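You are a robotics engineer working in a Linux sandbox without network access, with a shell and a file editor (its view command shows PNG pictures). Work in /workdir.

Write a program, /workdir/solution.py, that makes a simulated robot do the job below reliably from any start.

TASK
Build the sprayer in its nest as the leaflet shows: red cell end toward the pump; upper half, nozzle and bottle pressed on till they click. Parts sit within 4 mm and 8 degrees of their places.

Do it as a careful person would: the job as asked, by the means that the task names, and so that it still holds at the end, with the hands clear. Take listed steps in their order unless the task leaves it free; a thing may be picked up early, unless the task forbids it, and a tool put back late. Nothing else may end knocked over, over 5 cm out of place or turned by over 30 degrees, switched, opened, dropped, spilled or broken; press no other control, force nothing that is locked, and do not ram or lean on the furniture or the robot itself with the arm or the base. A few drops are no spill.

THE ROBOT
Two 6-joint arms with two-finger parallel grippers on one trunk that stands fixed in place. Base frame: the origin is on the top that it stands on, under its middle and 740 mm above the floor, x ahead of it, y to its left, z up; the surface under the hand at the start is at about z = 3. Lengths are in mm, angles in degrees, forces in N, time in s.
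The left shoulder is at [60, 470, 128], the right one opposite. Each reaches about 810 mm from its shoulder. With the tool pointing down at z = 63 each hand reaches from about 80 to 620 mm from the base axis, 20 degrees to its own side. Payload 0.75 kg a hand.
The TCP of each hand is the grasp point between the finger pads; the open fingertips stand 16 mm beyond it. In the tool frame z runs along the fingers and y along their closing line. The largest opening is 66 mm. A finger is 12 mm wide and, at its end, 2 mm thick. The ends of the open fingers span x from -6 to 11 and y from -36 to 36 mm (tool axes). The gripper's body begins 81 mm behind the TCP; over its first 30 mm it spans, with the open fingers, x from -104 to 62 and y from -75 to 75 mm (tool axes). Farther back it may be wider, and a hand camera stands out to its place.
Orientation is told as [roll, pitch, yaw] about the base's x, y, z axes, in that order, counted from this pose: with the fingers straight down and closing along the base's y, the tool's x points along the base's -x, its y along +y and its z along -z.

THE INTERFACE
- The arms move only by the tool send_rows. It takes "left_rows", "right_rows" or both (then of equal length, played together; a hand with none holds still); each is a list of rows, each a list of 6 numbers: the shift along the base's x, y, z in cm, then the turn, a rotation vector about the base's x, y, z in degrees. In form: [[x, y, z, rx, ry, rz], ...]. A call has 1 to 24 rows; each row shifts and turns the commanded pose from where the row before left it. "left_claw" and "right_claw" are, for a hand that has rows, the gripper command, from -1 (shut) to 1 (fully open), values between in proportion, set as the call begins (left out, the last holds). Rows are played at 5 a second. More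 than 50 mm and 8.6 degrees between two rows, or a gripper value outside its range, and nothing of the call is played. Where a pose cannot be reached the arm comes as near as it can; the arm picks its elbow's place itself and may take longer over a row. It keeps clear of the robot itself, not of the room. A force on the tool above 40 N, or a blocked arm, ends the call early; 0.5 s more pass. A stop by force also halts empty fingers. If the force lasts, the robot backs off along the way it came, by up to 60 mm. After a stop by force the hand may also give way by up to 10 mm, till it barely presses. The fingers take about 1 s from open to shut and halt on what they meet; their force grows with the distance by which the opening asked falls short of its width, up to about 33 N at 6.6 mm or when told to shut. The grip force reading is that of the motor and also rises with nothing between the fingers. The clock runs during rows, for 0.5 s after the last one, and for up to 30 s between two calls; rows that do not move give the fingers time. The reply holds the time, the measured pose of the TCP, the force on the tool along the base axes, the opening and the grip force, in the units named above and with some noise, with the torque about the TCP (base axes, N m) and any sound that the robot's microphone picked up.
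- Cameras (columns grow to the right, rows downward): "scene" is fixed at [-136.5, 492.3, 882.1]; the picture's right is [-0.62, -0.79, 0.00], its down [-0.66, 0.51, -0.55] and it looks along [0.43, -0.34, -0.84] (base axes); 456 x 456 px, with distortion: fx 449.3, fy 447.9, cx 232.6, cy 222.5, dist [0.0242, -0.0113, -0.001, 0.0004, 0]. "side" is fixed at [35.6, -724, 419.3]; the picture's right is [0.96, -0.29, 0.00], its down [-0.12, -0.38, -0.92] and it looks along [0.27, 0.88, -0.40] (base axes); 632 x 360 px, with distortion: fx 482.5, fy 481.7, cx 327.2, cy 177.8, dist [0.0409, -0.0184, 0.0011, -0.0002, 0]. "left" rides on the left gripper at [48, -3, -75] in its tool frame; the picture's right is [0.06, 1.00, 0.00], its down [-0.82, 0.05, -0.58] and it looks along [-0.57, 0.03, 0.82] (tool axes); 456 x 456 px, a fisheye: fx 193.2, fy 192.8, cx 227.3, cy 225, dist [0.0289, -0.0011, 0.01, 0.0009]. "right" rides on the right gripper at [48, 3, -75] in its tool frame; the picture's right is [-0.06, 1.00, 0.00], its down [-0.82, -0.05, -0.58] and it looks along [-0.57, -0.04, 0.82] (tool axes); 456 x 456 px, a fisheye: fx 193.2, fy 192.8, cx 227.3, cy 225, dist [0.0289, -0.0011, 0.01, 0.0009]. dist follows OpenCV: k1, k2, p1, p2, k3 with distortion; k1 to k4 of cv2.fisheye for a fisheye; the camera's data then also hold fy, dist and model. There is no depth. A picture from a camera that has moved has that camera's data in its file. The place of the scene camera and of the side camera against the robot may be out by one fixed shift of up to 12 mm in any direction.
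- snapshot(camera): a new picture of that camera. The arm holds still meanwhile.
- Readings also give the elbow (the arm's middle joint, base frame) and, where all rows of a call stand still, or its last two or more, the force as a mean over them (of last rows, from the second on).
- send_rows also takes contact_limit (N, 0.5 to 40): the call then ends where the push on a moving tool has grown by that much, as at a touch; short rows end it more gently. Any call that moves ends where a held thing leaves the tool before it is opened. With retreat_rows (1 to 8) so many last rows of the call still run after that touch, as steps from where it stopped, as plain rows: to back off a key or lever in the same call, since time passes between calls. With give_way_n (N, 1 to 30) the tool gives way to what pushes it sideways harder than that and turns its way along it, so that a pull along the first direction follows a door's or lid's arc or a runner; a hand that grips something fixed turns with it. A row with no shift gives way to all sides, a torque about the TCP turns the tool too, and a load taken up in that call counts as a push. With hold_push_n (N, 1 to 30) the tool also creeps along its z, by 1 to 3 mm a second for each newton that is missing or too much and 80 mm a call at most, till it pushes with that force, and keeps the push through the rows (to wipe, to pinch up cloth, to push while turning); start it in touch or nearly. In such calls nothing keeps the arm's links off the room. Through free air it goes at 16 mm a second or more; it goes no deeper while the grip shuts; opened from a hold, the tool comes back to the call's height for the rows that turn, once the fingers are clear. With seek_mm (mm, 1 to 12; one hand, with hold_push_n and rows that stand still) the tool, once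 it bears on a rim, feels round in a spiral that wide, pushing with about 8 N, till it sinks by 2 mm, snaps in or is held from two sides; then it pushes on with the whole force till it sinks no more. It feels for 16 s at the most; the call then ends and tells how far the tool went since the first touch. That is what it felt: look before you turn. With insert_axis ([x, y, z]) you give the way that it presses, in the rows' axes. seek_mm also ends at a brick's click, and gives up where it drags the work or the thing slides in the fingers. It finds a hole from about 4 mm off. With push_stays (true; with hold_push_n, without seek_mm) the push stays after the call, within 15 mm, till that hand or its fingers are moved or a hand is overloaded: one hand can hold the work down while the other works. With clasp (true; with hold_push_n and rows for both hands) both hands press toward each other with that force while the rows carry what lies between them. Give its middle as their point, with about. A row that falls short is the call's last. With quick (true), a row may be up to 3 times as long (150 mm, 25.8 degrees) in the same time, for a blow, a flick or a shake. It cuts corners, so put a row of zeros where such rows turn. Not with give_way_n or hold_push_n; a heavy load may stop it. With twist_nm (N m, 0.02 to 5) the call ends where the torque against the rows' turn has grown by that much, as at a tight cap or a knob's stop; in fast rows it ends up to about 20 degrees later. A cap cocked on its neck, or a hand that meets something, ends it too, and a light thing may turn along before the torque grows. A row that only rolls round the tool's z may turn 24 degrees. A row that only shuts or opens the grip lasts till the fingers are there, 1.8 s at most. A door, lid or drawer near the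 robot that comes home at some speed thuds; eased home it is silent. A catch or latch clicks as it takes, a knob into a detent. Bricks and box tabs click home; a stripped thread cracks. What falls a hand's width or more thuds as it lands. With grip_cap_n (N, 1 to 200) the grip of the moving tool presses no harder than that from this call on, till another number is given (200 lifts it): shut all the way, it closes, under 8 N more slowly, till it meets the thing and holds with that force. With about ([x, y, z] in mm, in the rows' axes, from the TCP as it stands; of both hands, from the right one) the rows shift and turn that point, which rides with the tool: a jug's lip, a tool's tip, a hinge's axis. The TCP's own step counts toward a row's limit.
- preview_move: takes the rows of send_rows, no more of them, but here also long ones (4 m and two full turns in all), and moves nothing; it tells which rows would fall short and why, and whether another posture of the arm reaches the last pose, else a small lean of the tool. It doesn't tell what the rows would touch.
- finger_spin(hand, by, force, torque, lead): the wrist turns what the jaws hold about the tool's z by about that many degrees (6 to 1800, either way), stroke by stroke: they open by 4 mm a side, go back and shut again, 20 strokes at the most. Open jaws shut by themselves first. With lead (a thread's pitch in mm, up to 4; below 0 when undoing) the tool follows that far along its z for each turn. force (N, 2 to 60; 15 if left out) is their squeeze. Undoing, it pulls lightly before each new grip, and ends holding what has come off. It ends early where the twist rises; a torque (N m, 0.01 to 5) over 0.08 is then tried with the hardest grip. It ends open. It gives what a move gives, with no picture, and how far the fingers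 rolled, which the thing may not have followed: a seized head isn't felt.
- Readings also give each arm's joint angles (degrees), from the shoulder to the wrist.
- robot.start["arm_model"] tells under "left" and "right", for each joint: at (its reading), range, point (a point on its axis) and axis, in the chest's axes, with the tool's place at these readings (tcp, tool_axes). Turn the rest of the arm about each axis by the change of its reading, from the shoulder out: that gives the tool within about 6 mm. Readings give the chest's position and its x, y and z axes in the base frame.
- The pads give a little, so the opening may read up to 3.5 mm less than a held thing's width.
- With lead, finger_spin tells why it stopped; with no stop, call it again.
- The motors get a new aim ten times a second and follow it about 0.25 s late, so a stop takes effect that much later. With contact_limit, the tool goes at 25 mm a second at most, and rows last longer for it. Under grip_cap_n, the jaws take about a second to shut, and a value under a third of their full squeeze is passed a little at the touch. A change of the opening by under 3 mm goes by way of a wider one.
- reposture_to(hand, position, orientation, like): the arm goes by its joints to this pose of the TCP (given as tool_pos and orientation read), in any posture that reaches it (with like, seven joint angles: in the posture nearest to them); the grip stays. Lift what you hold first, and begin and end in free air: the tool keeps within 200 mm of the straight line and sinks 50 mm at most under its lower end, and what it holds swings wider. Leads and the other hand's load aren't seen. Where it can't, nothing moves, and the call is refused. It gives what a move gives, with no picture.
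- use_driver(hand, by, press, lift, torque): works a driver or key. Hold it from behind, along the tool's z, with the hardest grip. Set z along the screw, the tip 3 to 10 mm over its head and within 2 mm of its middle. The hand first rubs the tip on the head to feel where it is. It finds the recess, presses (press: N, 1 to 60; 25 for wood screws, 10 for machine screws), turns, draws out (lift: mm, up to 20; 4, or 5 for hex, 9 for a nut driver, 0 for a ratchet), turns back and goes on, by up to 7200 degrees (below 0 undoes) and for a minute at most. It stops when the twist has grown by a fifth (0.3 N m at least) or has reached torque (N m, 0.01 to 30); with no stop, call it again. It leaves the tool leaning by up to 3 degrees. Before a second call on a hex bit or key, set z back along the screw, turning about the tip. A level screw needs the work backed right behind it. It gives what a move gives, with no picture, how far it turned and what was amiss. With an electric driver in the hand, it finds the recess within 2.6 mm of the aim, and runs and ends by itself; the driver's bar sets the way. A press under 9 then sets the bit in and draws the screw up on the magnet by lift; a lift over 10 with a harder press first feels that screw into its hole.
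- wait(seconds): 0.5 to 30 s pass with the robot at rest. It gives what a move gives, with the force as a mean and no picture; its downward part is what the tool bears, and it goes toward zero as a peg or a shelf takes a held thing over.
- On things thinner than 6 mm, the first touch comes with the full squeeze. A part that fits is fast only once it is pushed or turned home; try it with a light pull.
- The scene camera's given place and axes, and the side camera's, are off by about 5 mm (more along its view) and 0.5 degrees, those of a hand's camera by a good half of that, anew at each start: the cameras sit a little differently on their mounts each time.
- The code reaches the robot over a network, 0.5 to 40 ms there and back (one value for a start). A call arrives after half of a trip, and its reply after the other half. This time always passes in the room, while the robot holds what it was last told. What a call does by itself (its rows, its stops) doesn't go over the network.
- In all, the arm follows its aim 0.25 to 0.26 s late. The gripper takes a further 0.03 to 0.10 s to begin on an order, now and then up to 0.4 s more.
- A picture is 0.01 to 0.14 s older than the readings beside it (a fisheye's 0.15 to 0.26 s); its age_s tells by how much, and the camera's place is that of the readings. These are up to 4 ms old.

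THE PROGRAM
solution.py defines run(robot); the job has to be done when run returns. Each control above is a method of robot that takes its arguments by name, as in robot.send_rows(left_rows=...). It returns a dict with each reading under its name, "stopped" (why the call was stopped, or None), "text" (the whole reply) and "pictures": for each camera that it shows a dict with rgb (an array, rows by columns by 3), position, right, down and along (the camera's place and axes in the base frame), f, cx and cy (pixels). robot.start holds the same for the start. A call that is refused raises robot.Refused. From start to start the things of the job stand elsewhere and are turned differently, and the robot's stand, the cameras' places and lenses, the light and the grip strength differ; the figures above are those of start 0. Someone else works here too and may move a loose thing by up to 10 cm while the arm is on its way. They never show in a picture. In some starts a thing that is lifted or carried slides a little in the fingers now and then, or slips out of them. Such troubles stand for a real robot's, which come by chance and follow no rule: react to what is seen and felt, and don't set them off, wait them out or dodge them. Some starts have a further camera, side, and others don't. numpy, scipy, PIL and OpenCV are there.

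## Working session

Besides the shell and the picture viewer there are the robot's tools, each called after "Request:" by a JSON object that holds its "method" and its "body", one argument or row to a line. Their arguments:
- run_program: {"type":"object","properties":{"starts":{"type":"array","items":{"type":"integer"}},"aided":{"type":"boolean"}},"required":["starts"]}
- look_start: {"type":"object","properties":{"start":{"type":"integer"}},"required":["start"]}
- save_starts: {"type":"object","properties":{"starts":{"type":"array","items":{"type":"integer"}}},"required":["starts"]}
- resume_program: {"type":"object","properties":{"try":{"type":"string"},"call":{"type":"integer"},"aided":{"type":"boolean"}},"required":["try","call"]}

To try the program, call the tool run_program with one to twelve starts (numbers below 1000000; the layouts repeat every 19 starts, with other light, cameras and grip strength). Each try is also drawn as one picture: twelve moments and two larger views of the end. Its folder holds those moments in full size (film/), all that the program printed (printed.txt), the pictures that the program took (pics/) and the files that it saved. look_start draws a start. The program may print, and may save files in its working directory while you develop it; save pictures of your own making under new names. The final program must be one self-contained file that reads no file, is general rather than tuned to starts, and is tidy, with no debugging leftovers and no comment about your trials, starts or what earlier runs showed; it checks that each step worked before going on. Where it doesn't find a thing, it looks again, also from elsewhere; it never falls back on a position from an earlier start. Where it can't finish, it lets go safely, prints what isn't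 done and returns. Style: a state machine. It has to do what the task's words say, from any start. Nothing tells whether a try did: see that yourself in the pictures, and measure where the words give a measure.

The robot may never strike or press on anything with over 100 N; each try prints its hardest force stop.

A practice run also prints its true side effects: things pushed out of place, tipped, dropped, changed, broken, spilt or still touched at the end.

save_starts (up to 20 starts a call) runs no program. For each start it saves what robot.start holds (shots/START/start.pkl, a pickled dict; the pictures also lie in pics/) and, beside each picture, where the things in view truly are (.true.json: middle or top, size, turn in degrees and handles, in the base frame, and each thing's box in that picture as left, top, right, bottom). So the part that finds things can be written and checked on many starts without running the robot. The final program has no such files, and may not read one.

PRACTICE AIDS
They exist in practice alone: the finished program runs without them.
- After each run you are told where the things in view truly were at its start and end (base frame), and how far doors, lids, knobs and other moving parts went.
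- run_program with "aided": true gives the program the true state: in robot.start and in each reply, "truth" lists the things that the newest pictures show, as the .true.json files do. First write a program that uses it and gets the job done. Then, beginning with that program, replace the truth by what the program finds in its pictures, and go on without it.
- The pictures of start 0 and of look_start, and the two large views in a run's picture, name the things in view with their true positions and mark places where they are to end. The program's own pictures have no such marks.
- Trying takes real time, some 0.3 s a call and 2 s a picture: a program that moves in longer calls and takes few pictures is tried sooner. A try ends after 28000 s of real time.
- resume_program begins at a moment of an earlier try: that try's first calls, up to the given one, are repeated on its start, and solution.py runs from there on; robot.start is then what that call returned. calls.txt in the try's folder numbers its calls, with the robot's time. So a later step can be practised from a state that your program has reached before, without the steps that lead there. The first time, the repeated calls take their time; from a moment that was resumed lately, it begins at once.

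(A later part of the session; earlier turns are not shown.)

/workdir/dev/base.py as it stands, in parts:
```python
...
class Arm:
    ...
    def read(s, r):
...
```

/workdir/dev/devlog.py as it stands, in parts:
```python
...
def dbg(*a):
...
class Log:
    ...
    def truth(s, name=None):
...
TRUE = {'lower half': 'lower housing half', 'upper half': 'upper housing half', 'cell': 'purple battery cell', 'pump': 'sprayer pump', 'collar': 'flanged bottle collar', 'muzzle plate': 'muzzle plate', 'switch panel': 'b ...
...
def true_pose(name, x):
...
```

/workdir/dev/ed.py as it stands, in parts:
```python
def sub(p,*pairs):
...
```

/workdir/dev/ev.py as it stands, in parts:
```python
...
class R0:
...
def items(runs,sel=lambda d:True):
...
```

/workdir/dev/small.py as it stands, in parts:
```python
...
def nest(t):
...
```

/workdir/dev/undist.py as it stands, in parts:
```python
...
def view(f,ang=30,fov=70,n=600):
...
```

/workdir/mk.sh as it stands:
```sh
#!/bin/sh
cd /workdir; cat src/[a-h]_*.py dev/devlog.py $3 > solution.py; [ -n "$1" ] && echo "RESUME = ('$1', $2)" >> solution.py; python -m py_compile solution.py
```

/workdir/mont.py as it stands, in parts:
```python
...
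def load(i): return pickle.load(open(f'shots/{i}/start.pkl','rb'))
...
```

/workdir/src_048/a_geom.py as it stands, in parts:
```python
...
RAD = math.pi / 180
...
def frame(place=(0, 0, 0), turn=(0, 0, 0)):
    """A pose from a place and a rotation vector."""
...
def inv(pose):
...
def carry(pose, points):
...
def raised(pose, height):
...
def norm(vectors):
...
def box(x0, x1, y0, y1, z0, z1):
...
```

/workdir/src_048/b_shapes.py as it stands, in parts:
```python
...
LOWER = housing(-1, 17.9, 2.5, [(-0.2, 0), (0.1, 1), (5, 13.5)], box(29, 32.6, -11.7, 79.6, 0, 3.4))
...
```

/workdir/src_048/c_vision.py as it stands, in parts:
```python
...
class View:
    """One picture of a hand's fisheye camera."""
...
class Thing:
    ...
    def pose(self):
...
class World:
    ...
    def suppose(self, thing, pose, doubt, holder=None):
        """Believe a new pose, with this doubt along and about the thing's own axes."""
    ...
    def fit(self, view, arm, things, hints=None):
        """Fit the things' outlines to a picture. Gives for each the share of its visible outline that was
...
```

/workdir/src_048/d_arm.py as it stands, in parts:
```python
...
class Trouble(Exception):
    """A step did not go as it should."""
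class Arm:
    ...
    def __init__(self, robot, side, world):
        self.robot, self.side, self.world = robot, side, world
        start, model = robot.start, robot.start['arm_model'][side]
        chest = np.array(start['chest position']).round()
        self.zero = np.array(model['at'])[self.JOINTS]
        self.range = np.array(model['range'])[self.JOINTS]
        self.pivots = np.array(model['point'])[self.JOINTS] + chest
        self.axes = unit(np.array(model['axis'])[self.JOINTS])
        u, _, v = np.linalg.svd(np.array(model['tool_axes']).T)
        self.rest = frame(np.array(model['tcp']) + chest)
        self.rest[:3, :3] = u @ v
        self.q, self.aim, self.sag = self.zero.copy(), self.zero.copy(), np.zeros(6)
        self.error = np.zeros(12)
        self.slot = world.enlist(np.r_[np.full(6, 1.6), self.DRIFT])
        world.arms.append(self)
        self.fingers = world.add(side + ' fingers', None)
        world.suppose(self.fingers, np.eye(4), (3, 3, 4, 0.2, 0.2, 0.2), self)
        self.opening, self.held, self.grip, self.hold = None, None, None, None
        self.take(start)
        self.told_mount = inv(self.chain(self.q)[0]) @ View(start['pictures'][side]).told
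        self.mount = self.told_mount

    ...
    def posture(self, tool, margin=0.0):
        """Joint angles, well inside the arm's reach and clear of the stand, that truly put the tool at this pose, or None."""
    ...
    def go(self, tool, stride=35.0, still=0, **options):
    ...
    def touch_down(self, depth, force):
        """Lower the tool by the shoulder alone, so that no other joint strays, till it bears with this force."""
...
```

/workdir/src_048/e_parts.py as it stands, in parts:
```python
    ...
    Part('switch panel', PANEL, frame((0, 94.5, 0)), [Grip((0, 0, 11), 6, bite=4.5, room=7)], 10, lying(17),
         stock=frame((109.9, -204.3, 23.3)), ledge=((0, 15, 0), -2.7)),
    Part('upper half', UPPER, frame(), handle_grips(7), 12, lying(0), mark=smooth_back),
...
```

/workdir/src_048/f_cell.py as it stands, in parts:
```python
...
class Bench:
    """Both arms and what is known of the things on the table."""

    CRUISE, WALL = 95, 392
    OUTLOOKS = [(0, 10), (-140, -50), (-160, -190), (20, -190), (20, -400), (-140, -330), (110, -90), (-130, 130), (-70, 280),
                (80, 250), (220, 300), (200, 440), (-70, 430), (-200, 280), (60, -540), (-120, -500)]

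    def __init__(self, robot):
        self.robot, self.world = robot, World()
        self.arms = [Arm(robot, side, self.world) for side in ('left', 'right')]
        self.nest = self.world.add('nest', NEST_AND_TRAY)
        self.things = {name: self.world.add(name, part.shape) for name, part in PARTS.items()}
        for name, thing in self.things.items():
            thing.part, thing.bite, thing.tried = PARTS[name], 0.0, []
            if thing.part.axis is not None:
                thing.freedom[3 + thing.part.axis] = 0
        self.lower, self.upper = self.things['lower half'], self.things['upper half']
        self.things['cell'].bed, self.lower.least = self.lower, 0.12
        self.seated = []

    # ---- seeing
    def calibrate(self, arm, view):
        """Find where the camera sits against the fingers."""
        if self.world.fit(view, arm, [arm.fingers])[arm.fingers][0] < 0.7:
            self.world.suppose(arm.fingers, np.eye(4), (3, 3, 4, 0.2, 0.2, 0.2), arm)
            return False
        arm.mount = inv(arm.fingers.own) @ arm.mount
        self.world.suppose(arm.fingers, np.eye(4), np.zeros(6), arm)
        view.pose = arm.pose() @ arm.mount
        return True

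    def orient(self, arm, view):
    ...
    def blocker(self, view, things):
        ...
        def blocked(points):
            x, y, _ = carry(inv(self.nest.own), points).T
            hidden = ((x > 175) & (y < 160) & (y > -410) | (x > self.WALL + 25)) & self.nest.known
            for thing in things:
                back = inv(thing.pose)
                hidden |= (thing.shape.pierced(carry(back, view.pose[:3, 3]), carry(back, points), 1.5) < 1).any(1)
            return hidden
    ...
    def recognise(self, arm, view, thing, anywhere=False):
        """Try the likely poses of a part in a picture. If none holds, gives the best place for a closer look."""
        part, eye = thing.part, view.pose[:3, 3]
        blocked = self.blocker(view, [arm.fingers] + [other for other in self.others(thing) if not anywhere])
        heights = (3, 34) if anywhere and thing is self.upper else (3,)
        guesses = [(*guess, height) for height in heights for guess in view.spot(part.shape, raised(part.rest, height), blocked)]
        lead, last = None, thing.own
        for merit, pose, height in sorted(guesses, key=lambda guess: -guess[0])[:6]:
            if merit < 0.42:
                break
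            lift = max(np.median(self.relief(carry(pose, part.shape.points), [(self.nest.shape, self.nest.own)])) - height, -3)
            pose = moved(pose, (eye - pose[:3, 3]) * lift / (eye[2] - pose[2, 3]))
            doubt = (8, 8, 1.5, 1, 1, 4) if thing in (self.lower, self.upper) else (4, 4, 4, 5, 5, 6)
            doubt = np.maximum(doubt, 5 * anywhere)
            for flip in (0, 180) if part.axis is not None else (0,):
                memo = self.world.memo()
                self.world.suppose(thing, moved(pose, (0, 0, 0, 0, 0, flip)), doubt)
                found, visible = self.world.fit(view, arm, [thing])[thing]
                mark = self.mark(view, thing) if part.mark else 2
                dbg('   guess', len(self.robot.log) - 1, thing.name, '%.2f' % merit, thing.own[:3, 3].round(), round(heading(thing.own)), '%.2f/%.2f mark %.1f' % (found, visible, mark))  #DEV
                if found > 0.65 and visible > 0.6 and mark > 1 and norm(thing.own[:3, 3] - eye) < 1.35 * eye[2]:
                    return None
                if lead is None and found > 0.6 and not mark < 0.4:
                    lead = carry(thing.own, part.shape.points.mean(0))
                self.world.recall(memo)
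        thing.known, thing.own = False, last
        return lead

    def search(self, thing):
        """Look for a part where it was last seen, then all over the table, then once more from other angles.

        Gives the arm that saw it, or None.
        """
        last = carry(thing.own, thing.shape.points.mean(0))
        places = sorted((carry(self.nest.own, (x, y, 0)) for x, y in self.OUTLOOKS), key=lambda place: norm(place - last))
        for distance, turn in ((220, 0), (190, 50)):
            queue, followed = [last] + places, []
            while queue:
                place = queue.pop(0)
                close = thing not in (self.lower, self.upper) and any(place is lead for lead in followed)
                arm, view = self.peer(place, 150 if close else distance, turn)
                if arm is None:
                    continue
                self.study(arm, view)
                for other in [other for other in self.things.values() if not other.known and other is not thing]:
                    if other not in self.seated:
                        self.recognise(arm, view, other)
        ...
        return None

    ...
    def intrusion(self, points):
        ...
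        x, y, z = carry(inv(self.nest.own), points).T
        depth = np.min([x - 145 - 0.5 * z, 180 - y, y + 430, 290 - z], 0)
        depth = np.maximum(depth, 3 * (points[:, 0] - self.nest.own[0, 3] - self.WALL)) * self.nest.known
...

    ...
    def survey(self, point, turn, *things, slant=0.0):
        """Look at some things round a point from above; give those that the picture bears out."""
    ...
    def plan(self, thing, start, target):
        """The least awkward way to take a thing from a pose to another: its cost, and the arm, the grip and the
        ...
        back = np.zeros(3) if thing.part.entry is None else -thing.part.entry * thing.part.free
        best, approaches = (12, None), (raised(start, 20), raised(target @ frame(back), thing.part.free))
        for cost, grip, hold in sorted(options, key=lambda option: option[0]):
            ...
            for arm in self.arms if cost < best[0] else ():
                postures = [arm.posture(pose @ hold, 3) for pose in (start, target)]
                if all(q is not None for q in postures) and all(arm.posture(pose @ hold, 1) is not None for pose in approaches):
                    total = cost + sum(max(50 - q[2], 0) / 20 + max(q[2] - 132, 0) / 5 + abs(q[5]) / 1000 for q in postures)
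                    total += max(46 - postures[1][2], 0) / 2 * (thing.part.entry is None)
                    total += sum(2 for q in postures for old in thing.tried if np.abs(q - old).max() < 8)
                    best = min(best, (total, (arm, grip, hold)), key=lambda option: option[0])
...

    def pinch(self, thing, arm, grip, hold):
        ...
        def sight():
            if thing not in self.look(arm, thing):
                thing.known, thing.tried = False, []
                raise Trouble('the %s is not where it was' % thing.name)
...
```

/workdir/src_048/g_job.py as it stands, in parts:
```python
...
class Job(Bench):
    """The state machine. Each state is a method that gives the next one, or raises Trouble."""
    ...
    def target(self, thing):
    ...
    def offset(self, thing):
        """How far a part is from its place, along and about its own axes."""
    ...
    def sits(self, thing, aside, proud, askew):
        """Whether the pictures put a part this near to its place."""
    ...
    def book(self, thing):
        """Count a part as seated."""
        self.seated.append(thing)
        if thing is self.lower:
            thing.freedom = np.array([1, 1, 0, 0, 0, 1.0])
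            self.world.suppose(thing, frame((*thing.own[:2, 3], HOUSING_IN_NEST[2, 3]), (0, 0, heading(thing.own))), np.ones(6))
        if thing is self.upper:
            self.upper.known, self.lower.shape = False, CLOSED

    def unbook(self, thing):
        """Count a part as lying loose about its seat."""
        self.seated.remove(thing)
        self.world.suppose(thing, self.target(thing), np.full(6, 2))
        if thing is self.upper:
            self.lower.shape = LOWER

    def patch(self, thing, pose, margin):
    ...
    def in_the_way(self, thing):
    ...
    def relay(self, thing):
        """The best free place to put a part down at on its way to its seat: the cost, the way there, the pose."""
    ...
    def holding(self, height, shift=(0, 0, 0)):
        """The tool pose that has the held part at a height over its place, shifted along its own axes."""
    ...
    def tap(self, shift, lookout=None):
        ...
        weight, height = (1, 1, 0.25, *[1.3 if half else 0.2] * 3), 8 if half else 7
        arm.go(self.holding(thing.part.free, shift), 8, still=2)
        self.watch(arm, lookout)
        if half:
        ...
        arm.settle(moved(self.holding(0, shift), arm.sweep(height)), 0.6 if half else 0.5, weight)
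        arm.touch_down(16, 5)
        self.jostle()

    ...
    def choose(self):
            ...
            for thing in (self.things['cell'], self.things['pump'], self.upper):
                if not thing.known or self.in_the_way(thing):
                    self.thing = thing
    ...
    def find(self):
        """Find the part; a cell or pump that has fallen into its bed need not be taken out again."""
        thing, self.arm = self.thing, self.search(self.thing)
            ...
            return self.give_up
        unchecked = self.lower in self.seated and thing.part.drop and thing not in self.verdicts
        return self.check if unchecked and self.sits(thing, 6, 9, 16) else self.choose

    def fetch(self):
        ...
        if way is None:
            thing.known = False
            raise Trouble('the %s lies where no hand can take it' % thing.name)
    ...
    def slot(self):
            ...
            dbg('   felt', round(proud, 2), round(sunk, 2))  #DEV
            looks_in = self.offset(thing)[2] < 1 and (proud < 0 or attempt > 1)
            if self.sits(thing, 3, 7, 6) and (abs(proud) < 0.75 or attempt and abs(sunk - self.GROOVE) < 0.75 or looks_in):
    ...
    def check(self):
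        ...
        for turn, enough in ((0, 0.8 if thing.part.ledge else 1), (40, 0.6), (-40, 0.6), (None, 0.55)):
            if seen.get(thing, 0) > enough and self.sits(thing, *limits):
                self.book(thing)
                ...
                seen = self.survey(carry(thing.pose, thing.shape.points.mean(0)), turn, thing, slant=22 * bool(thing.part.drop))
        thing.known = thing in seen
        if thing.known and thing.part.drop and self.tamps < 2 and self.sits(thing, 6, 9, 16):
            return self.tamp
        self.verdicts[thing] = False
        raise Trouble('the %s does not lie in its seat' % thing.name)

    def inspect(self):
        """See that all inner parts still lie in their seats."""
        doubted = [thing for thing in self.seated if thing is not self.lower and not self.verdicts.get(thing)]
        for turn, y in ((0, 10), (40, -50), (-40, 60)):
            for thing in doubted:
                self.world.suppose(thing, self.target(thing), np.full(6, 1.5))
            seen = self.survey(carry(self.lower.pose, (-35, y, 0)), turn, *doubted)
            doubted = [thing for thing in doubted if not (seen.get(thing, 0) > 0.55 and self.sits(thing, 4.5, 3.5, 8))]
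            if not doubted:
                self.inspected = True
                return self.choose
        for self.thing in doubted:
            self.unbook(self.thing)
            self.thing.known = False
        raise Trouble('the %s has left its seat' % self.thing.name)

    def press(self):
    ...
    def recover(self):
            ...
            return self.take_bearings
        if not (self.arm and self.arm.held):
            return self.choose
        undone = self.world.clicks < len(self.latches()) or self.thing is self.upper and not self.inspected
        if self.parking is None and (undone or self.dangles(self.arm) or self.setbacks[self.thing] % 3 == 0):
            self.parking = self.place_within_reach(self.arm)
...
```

```bash
cd /workdir && cat dev/ed.py && cat > /tmp/e.py <<'E'
exec(open('dev/ed.py').read())
sub('f',
('''        if self.world.fit(view, arm, [arm.fingers])[arm.fingers][0] < 0.7:
            self.world.suppose(arm.fingers, np.eye(4), (3, 3, 4, 0.2, 0.2, 0.2), arm)
            return False
        arm.mount = inv(arm.fingers.own) @ arm.mount
        self.world.suppose(arm.fingers, np.eye(4), np.zeros(6), arm)
        view.pose = arm.pose() @ arm.mount
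        return True
''','''        best, fingers = (0.7, None), arm.fingers
        for start in np.vstack([np.zeros(3), 8 * np.eye(3), -8 * np.eye(3), box(-6, 6, -6, 6, -7, 7)]):
            self.world.suppose(fingers, frame(start), (3, 3, 4, 0.2, 0.2, 0.2), arm)
            best = max(best, (self.world.fit(view, arm, [fingers])[fingers][0], fingers.own), key=lambda option: option[0])
            if best[0] > 0.92:
                break
        if best[1] is not None:
            arm.mount = inv(best[1]) @ arm.mount
        self.world.suppose(fingers, np.eye(4), np.zeros(6), arm)
        view.pose = arm.pose() @ arm.mount
        return best[1] is not None
'''),
('''(60, -540), (-120, -500)]
''','''(60, -540), (-120, -500)]
    NEAR_STAND = [(90, 0), (30, -150), (30, 150), (40, -300), (40, 300)]
'''),
('''        self.seated = []
''','''        self.seated, self.leaflet_end = [], 180
'''),
('''        places = sorted((carry(self.nest.own, (x, y, 0)) for x, y in self.OUTLOOKS), key=lambda place: norm(place - last))
''','''        places = sorted((carry(self.nest.own, (x, y, 0)) for x, y in self.OUTLOOKS), key=lambda place: norm(place - last))
        places += [np.array([x, y, 0.0]) for x, y in self.NEAR_STAND]
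'''),
('''mark > 1 and norm(thing.own[:3, 3] - eye) < 1.35 * eye[2]:
                    return None
''','''mark > 1 and norm(thing.own[:3, 3] - eye) < 1.35 * eye[2]:
                    self.bound_leaflet(thing)
                    return None
'''),
('''    def search(self, thing):''','''    def bound_leaflet(self, thing):
        """The leaflet's stand cannot reach to where a housing half lies."""
        x, y, _ = carry(inv(self.nest.own) @ thing.pose, thing.shape.points).T
        if thing in (self.lower, self.upper) and y.min() > 0:
            self.leaflet_end = (y[x > 205] + 10).min(initial=self.leaflet_end)

    def search(self, thing):'''),
('180 - y, y + 430','self.leaflet_end - y, y + 430'),
('''(x > 175) & (y < 160) & (y > -410)''','''(x > 175) & (y < self.leaflet_end - 20) & (y > -410)'''),
('''                postures = [arm.posture(pose @ hold, 3) for pose in (start, target)]
''','''                postures = [arm.posture(pose @ hold, 3) for pose in (start, target, *beside)]
'''),
('''        best, approaches = (12, None),''','''        beside = [target @ frame(thing.part.ledge[0])] if thing.part.ledge else []
        best, approaches = (12, None),'''),
('''                    total = cost + sum(max(50 - q[2], 0) / 20 + max(q[2] - 132, 0) / 5 + abs(q[5]) / 1000 for q in postures)
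                    total += max(46 - postures[1][2], 0) / 2 * (thing.part.entry is None)
                    total += sum(2 for q in postures for old''','''                    total = cost + sum(max(50 - q[2], 0) / 20 + max(q[2] - 132, 0) / 5 + abs(q[5]) / 1000 for q in postures[:2])
                    total += max(46 - min(q[2] for q in postures[1:]), 0) / 2 * (thing.part.entry is None)
                    total += sum(2 for q in postures[:2] for old'''),
('thing.known, thing.tried = False, []','thing.known = False'),
)
sub('d',("world.suppose(self.fingers, np.eye(4), (3, 3, 4, 0.2, 0.2, 0.2), self)","world.suppose(self.fingers, np.eye(4), np.zeros(6), self)"))
sub('e',("ledge=((0, 15, 0), -2.7)","ledge=((0, 13, 0), -2.5)"))
sub('g',
('''        arm.go(self.holding(thing.part.free, shift), 8, still=2)
''','''        if self.offset(thing)[2] < thing.part.free - 2:
            arm.go(raised(arm.pose(), thing.part.free + 2 - self.offset(thing)[2]), 5, still=1, learn=0)
        arm.go(self.holding(thing.part.free, shift), 8, still=2)
'''),
('''        arm.touch_down(16, 5)
''','''        arm.touch_down(max(self.offset(thing)[2], height) + 10, 5)
'''),
('''(proud < 0 or attempt > 1)''','''proud > -1.6 and (proud < 0 or attempt > 1)'''),
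('''        self.world.suppose(thing, self.target(thing), np.full(6, 2))
        if thing is self.upper:
            self.lower.shape = LOWER
''','''        if thing is self.lower:
            thing.freedom, self.verdicts = np.ones(6), {}
        if thing is self.upper:
            self.lower.shape = LOWER
        self.world.suppose(thing, self.target(thing), np.full(6, 2))

    def miss(self, *things):
        """Count parts that are not seen in their seats as lost."""
        for self.thing in things:
            self.unbook(self.thing)
            self.thing.known = False
        raise Trouble('the %s has left its seat' % self.thing.name)
'''),
('''                if not thing.known or self.in_the_way(thing):''','''                if thing not in self.seated and (not thing.known or self.in_the_way(thing)):'''),
('''            if seen.get(thing, 0) > enough and self.sits(thing, *limits):''','''            if seen.get(thing, 0) > enough and seen.get(self.lower, 0) > 0.55 and self.sits(thing, *limits):'''),
('''        thing.known = thing in seen
        if thing.known and thing.part.drop''','''        thing.known = thing in seen
        if self.lower in self.seated and seen.get(self.lower, 0) < 0.55:
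            thing.known = False
            self.miss(self.lower)
        if thing.known and thing.part.drop'''),
('''        """See that all inner parts still lie in their seats."""
        doubted = [thing for thing in self.seated if thing is not self.lower and not self.verdicts.get(thing)]
        for turn, y in ((0, 10), (40, -50), (-40, 60)):
            for thing in doubted:
                self.world.suppose(thing, self.target(thing), np.full(6, 1.5))
            seen = self.survey(carry(self.lower.pose, (-35, y, 0)), turn, *doubted)
            doubted = [thing for thing in doubted if not (seen.get(thing, 0) > 0.55 and self.sits(thing, 4.5, 3.5, 8))]
            if not doubted:
                self.inspected = True
                return self.choose
        for self.thing in doubted:
            self.unbook(self.thing)
            self.thing.known = False
        raise Trouble('the %s has left its seat' % self.thing.name)
''','''        """See that the lower half and all inner parts still lie in their seats."""
        doubted = [thing for thing in self.seated if thing is not self.lower and not self.verdicts.get(thing)]
        housing_seen = False
        for turn, y in ((0, 10), (40, -50), (-40, 60)):
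            for thing in doubted:
                self.world.suppose(thing, self.target(thing), np.full(6, 1.5))
            seen = self.survey(carry(self.lower.pose, (-35, y, 0)), turn, *doubted)
            if seen.get(self.lower, 0) > 0.55:
                housing_seen = True
                doubted = [thing for thing in doubted if not (seen.get(thing, 0) > 0.55 and self.sits(thing, 4.5, 3.5, 8))]
                if not doubted:
                    self.inspected = True
                    return self.choose
        return self.miss(*doubted if housing_seen else [self.lower])
'''),
)
E
python /tmp/e.py && ./mk.sh && cat > /tmp/t.py <<'E'
exec(open('/workdir/dev/ev.py').read())
L=pickle.load(open('/workdir/runs/048_start57/log.pkl','rb')); r=R0(); r.start=L[0][2]; b=Job(r)
arm=b.arms[1]; v=View(L[0][2]['pictures']['right']); print(b.calibrate(arm,v), (arm.told_mount@inv(arm.mount))[:3,3])
# lower-half scores in surveys
import re
S=[]
for d in glob.glob('/workdir/runs/048_start*'):
    if '61' in d: continue
    for l in open(d+'/dbg.txt'):
        m=re.search(r'look (\d+) .*lower half (\S+)/(\S+)',l)
        if m and float(m[3])>0.6: S.append((float(m[2]),float(m[3]),d[-2:],m[1]))
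print(len(S),sorted(S)[:25])
E
python /tmp/t.py
```

```text
def sub(p,*pairs):
    p='/workdir/src/'+[f for f in __import__('os').listdir('/workdir/src') if f.startswith(p+'_')][0]
    s=open(p).read()
    for a,b in pairs:
        assert s.count(a)==1,(p,a,s.count(a)); s=s.replace(a,b)
    open(p,'w').write(s)
True [10.12 -2.33 -2.31]
174 [(0.48, 0.9, '48', '130'), (0.5, 0.62, '50', '386'), (0.54, 0.63, '48', '128'), (0.54, 0.66, '59', '412'), (0.54, 0.93, '50', '494'), (0.6, 0.95, '55', '197'), (0.61, 0.95, '59', '425'), (0.62, 0.65, '49', '140'), (0.63, 0.68, '56', '193'), (0.63, 0.94, '50', '510'), (0.64, 0.61, '59', '414'), (0.65, 0.68, '55', '190'), (0.65, 0.88, '49', '113'), (0.65, 0.94, '59', '409'), (0.66, 0.65, '49', '111'), (0.66, 0.92, '50', '474'), (0.66, 0.92, '60', '528'), (0.66, 0.93, '56', '485'), (0.67, 0.65, '49', '138'), (0.67, 0.67, '48', '500'), (0.68, 0.64, '50', '224'), (0.68, 0.68, '52', '253'), (0.68, 0.93, '60', '544'), (0.69, 0.64, '53', '465'), (0.69, 0.64, '53', '467')]
```

```bash
cd /workdir && python dev/multi.py "048_start48:128,130" "048_start55:197" "048_start61:371,373,377" sc=1.1 n=3 2>&1 | tail -3; cat dev/multi.py; grep "look 12[0-9]\|look 13[0-9]" runs/048_start48/dbg.txt
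```

```text
  File "/workdir/dev/multi.py", line 3, in <module>
    kw=dict(a.split('=') for a in sys.argv[2:]); kw={k:eval(v) for k,v in kw.items()}; n=kw.pop('n',3); ims=[]
ValueError: dictionary update sequence element #0 has length 1; 2 is required
import sys
__name__='x'; exec(open('/workdir/dev/show.py').read())
kw=dict(a.split('=') for a in sys.argv[2:]); kw={k:eval(v) for k,v in kw.items()}; n=kw.pop('n',3); ims=[]
for spec in sys.argv[1].split(';'):
    run,ids=spec.split(':'); L,M=load(run)
    ims+=[pic(L,M,int(i),**kw) for i in ids.split(',')]
while len(ims)%n and len(ims)>n: ims.append(0*ims[0])
cv2.imwrite('/workdir/v.png',np.vstack([np.hstack(ims[i:i+n]) for i in range(0,len(ims),n)]))
   look 121 l nest 0.89/0.21 lower half 0.77/0.47 cell 1.00/0.62
   look 128 l nest 0.98/0.32 lower half 0.54/0.63 cell 0.85/1.00
   look 130 l nest 0.51/0.51 lower half 0.48/0.90 cell 1.00/1.00
   look 133 r pump 0.93/1.00
   look 135 r pump 0.91/1.00
```

```bash
cd /workdir && python dev/multi.py "048_start48:128,130;048_start55:197;048_start61:371,373,377" sc=1.2 n=3 "crop=(0,345,20,436)"
```

```text
(no output)
```

View /workdir/v.png

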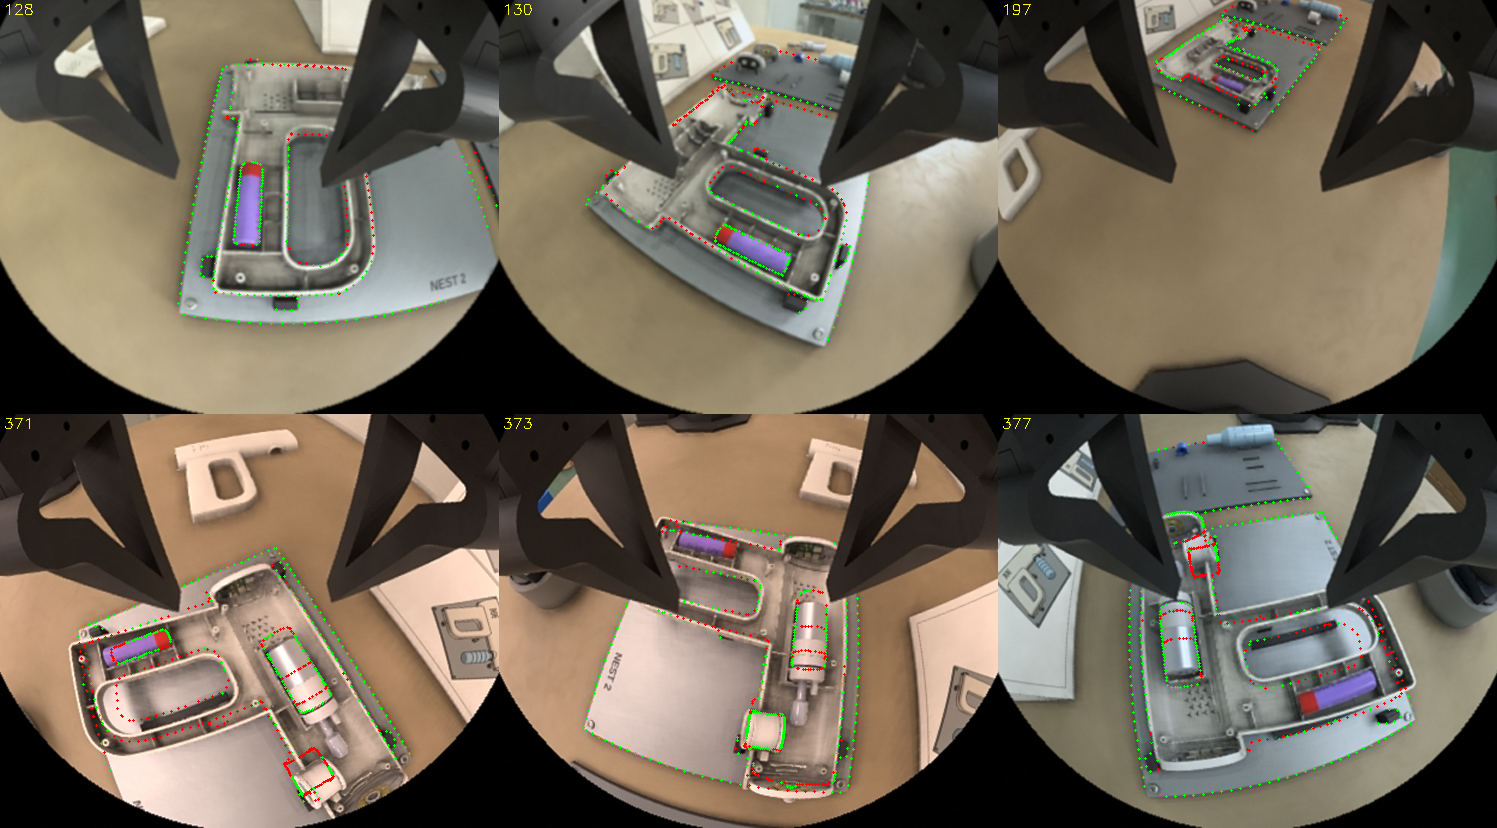

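```bash
cd /workdir && cat > /tmp/e.py <<'E'
exec(open('dev/ed.py').read())
sub('g',
('''            if seen.get(thing, 0) > enough and seen.get(self.lower, 0) > 0.55 and self.sits(thing, *limits):
                self.book(thing)
                self.verdicts[thing] = True
                return self.choose
''','''            if seen.get(thing, 0) > enough and self.sits(thing, *limits):
                self.book(thing)
                self.verdicts[thing] = True
                return self.choose if self.lower in seen else self.inspect
'''),
('''        if self.lower in self.seated and seen.get(self.lower, 0) < 0.55:
            thing.known = False
            self.miss(self.lower)
''',''),
('''        """See that the lower half and all inner parts still lie in their seats."""
        doubted = [thing for thing in self.seated if thing is not self.lower and not self.verdicts.get(thing)]
        housing_seen = False
''','''        """See that the lower half still lies in the nest and, before it is closed, that all parts still lie in it."""
        closing, housing_seen = self.thing is self.upper, False
        doubted = [thing for thing in self.seated if closing and thing is not self.lower and not self.verdicts.get(thing)]
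'''),
('''                    self.inspected = True
''','''                    self.inspected = closing
'''),
('''        """Find the part; a cell or pump that has fallen into its bed need not be taken out again."""''',
 '''        """Find the part; a lower half, cell or pump that lies about its seat may not have to be taken up again."""'''),
('''        unchecked = self.lower in self.seated and thing.part.drop and thing not in self.verdicts
''','''        unchecked = (thing is self.lower or self.lower in self.seated and thing.part.drop) and thing not in self.verdicts
'''),
('''        if not (self.arm and self.arm.held):
            return self.choose
''','''        if not (self.arm and self.arm.held):
            inner = self.lower in self.seated and (self.thing.part.drop or self.thing.part.ledge)
            return self.inspect if inner else self.choose
'''),
)
E
python /tmp/e.py && ./mk.sh && cat > dev/plan_rand.py <<'E'
exec(open('/workdir/dev/ev.py').read())
TR=pickle.load(open('/workdir/dev/truth.pkl','rb'))
rng=np.random.default_rng(1)
mode=sys.argv[1]
for s in range(19):
    r=R0(); r.start=pickle.load(open(f'/workdir/shots/{s}/start.pkl','rb')); b=Job(r); d=TR[s]
    off=((np.array(d['sprayer bottle']['centre'][:2])-[239,-322])/50).round()*50
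    b.world.suppose(b.nest,frame((285+off[0],-20+off[1],0)),np.ones(6))
    for n,t in b.things.items():
        b.world.suppose(t,b.nest.own@t.part.stock if t.part.stock is not None else true_pose(n,d[TRUE[n]]),np.ones(6)); b.bound_leaflet(t)
    o=[]
    for n,t in b.things.items():
        if mode!='all' and n.split()[0] not in mode: pass
        else:
            c,w=b.plan(t,t.pose,b.target(t)); txt=''
            if w: txt='%s%.1f/e%d/l%d'%(w[0].side[0].upper(),c,w[0].posture(b.target(t)@w[2])[2],round(math.acos(min(1,-(b.target(t)@w[2])[2,2]))/RAD))
            if c>5 and t.part.entry is None:
                c2,w2,p=b.relay(t)
                if c2+2<min(c,11): txt='relay%.1f'%c2+'(%s)'%txt
            o.append(n[:3]+':'+(txt or 'NONE'))
        b.seated.append(t); t.own=b.target(t)
    print(s,round(b.leaflet_end),*o)
E
time python dev/plan_rand.py all
```

```text
0 180 low:L3.5/e85/l0 cel:L0.1/e103/l0 pum:R3.0/e52/l10 col:R0.1/e70/l0 muz:R0.3/e77/l0 swi:relay0.4() upp:L0.1/e97/l0 noz:R1.9/e97/l17 bot:R0.7/e79/l0
1 180 low:L0.7/e69/l0 cel:R1.7/e49/l0 pum:R0.2/e60/l0 col:R0.4/e84/l0 muz:R0.3/e90/l0 swi:R4.7/e53/l45 upp:L0.1/e85/l0 noz:R2.0/e106/l17 bot:R2.0/e88/l10
2 180 low:L3.2/e69/l0 cel:L0.2/e91/l0 pum:R0.2/e58/l0 col:R0.4/e84/l0 muz:R0.3/e90/l0 swi:R4.7/e53/l45 upp:L0.2/e84/l0 noz:R2.0/e106/l17 bot:R2.0/e88/l10
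3 180 low:L2.5/e80/l0 cel:R2.8/e62/l0 pum:R0.2/e75/l0 col:R1.9/e88/l10 muz:R0.3/e104/l0 swi:R2.2/e53/l20 upp:L0.7/e79/l0 noz:R5.6/e121/l17 bot:R4.8/e100/l10
4 180 low:L2.7/e76/l0 cel:R0.1/e57/l0 pum:R0.1/e68/l0 col:R1.2/e82/l10 muz:R0.3/e98/l0 swi:R3.3/e53/l30 upp:L0.2/e91/l0 noz:R3.9/e114/l17 bot:R3.4/e99/l0
5 158 low:L0.1/e90/l0 cel:relay3.8() pum:L1.9/e53/l0 col:R0.1/e59/l0 muz:R0.3/e66/l0 swi:relay0.4() upp:L0.2/e89/l0 noz:R1.9/e87/l17 bot:R0.1/e71/l0
6 180 low:L2.8/e69/l0 cel:R0.1/e49/l0 pum:L0.0/e51/l0 col:R0.4/e84/l0 muz:R0.3/e90/l0 swi:R4.7/e53/l45 upp:L0.1/e84/l0 noz:R2.0/e106/l17 bot:R2.0/e88/l10
7 180 low:L3.2/e80/l0 cel:L0.1/e100/l0 pum:L2.3/e70/l0 col:R1.9/e88/l10 muz:R0.3/e104/l0 swi:R2.2/e53/l20 upp:L0.1/e95/l0 noz:R5.6/e121/l17 bot:R4.8/e100/l10
8 180 low:L2.6/e73/l20 cel:L0.1/e91/l0 pum:R0.1/e58/l0 col:R0.4/e84/l0 muz:R0.3/e90/l0 swi:R4.7/e53/l45 upp:L0.2/e85/l0 noz:R2.0/e106/l17 bot:R2.0/e88/l10
9 180 low:L2.9/e97/l0 cel:L0.2/e114/l0 pum:R0.1/e63/l0 col:R0.7/e88/l0 muz:R0.2/e97/l0 swi:relay4.7() upp:L0.1/e110/l0 noz:R6.2/e116/l17 bot:R3.3/e92/l0
10 180 low:L2.6/e70/l0 cel:R0.1/e49/l0 pum:R0.5/e60/l0 col:R0.4/e84/l0 muz:R0.3/e90/l0 swi:R4.7/e53/l45 upp:L0.1/e85/l0 noz:R2.0/e106/l17 bot:R2.0/e88/l10
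11 114 low:L2.0/e79/l10 cel:L0.1/e103/l0 pum:R1.2/e52/l10 col:R0.1/e70/l0 muz:R0.3/e77/l0 swi:relay0.4() upp:L0.7/e84/l0 noz:R1.9/e97/l17 bot:R0.7/e79/l0
12 180 low:L0.1/e77/l0 cel:R1.2/e48/l10 pum:R0.4/e46/l0 col:R0.1/e75/l0 muz:R0.3/e80/l0 swi:relay1.3(R9.5/e45/l45) upp:L3.7/e47/l20 noz:R1.9/e96/l17 bot:R0.5/e85/l0
13 180 low:L0.7/e81/l0 cel:L3.1/e100/l0 pum:L0.0/e70/l0 col:R1.9/e88/l10 muz:R0.3/e104/l0 swi:R2.2/e53/l20 upp:L0.1/e96/l0 noz:R5.7/e121/l17 bot:R4.8/e100/l10
14 180 low:L3.8/e94/l20 cel:relay5.2() pum:R0.2/e47/l0 col:R0.0/e78/l0 muz:R0.3/e86/l0 swi:relay0.4() upp:L0.2/e103/l0 noz:R3.1/e105/l17 bot:R1.9/e85/l0
15 173 low:L3.5/e91/l0 cel:relay1.7() pum:R0.2/e50/l0 col:R0.0/e78/l0 muz:R0.3/e86/l0 swi:relay0.4() upp:L0.2/e103/l0 noz:R3.1/e105/l17 bot:R1.9/e85/l0
16 180 low:L2.1/e91/l0 cel:L2.6/e114/l20 pum:R0.2/e50/l0 col:R0.0/e78/l0 muz:R0.3/e86/l0 swi:relay0.4() upp:L0.1/e104/l0 noz:R3.1/e105/l17 bot:R1.9/e85/l0
17 180 low:L1.2/e83/l10 cel:relay0.4(R10.4/e34/l38) pum:L0.2/e60/l0 col:R0.1/e59/l0 muz:R0.3/e66/l0 swi:relay0.4() upp:L0.1/e89/l0 noz:R1.9/e87/l17 bot:R0.1/e71/l0
18 180 low:L0.1/e61/l0 cel:R0.3/e62/l0 pum:R0.3/e65/l0 col:R0.3/e87/l0 muz:R0.3/e90/l0 swi:R2.6/e51/l20 upp:L1.7/e69/l10 noz:R1.9/e104/l17 bot:R1.1/e91/l10
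real	1m7.708s
user	1m7.498s
sys	0m0.176s
```

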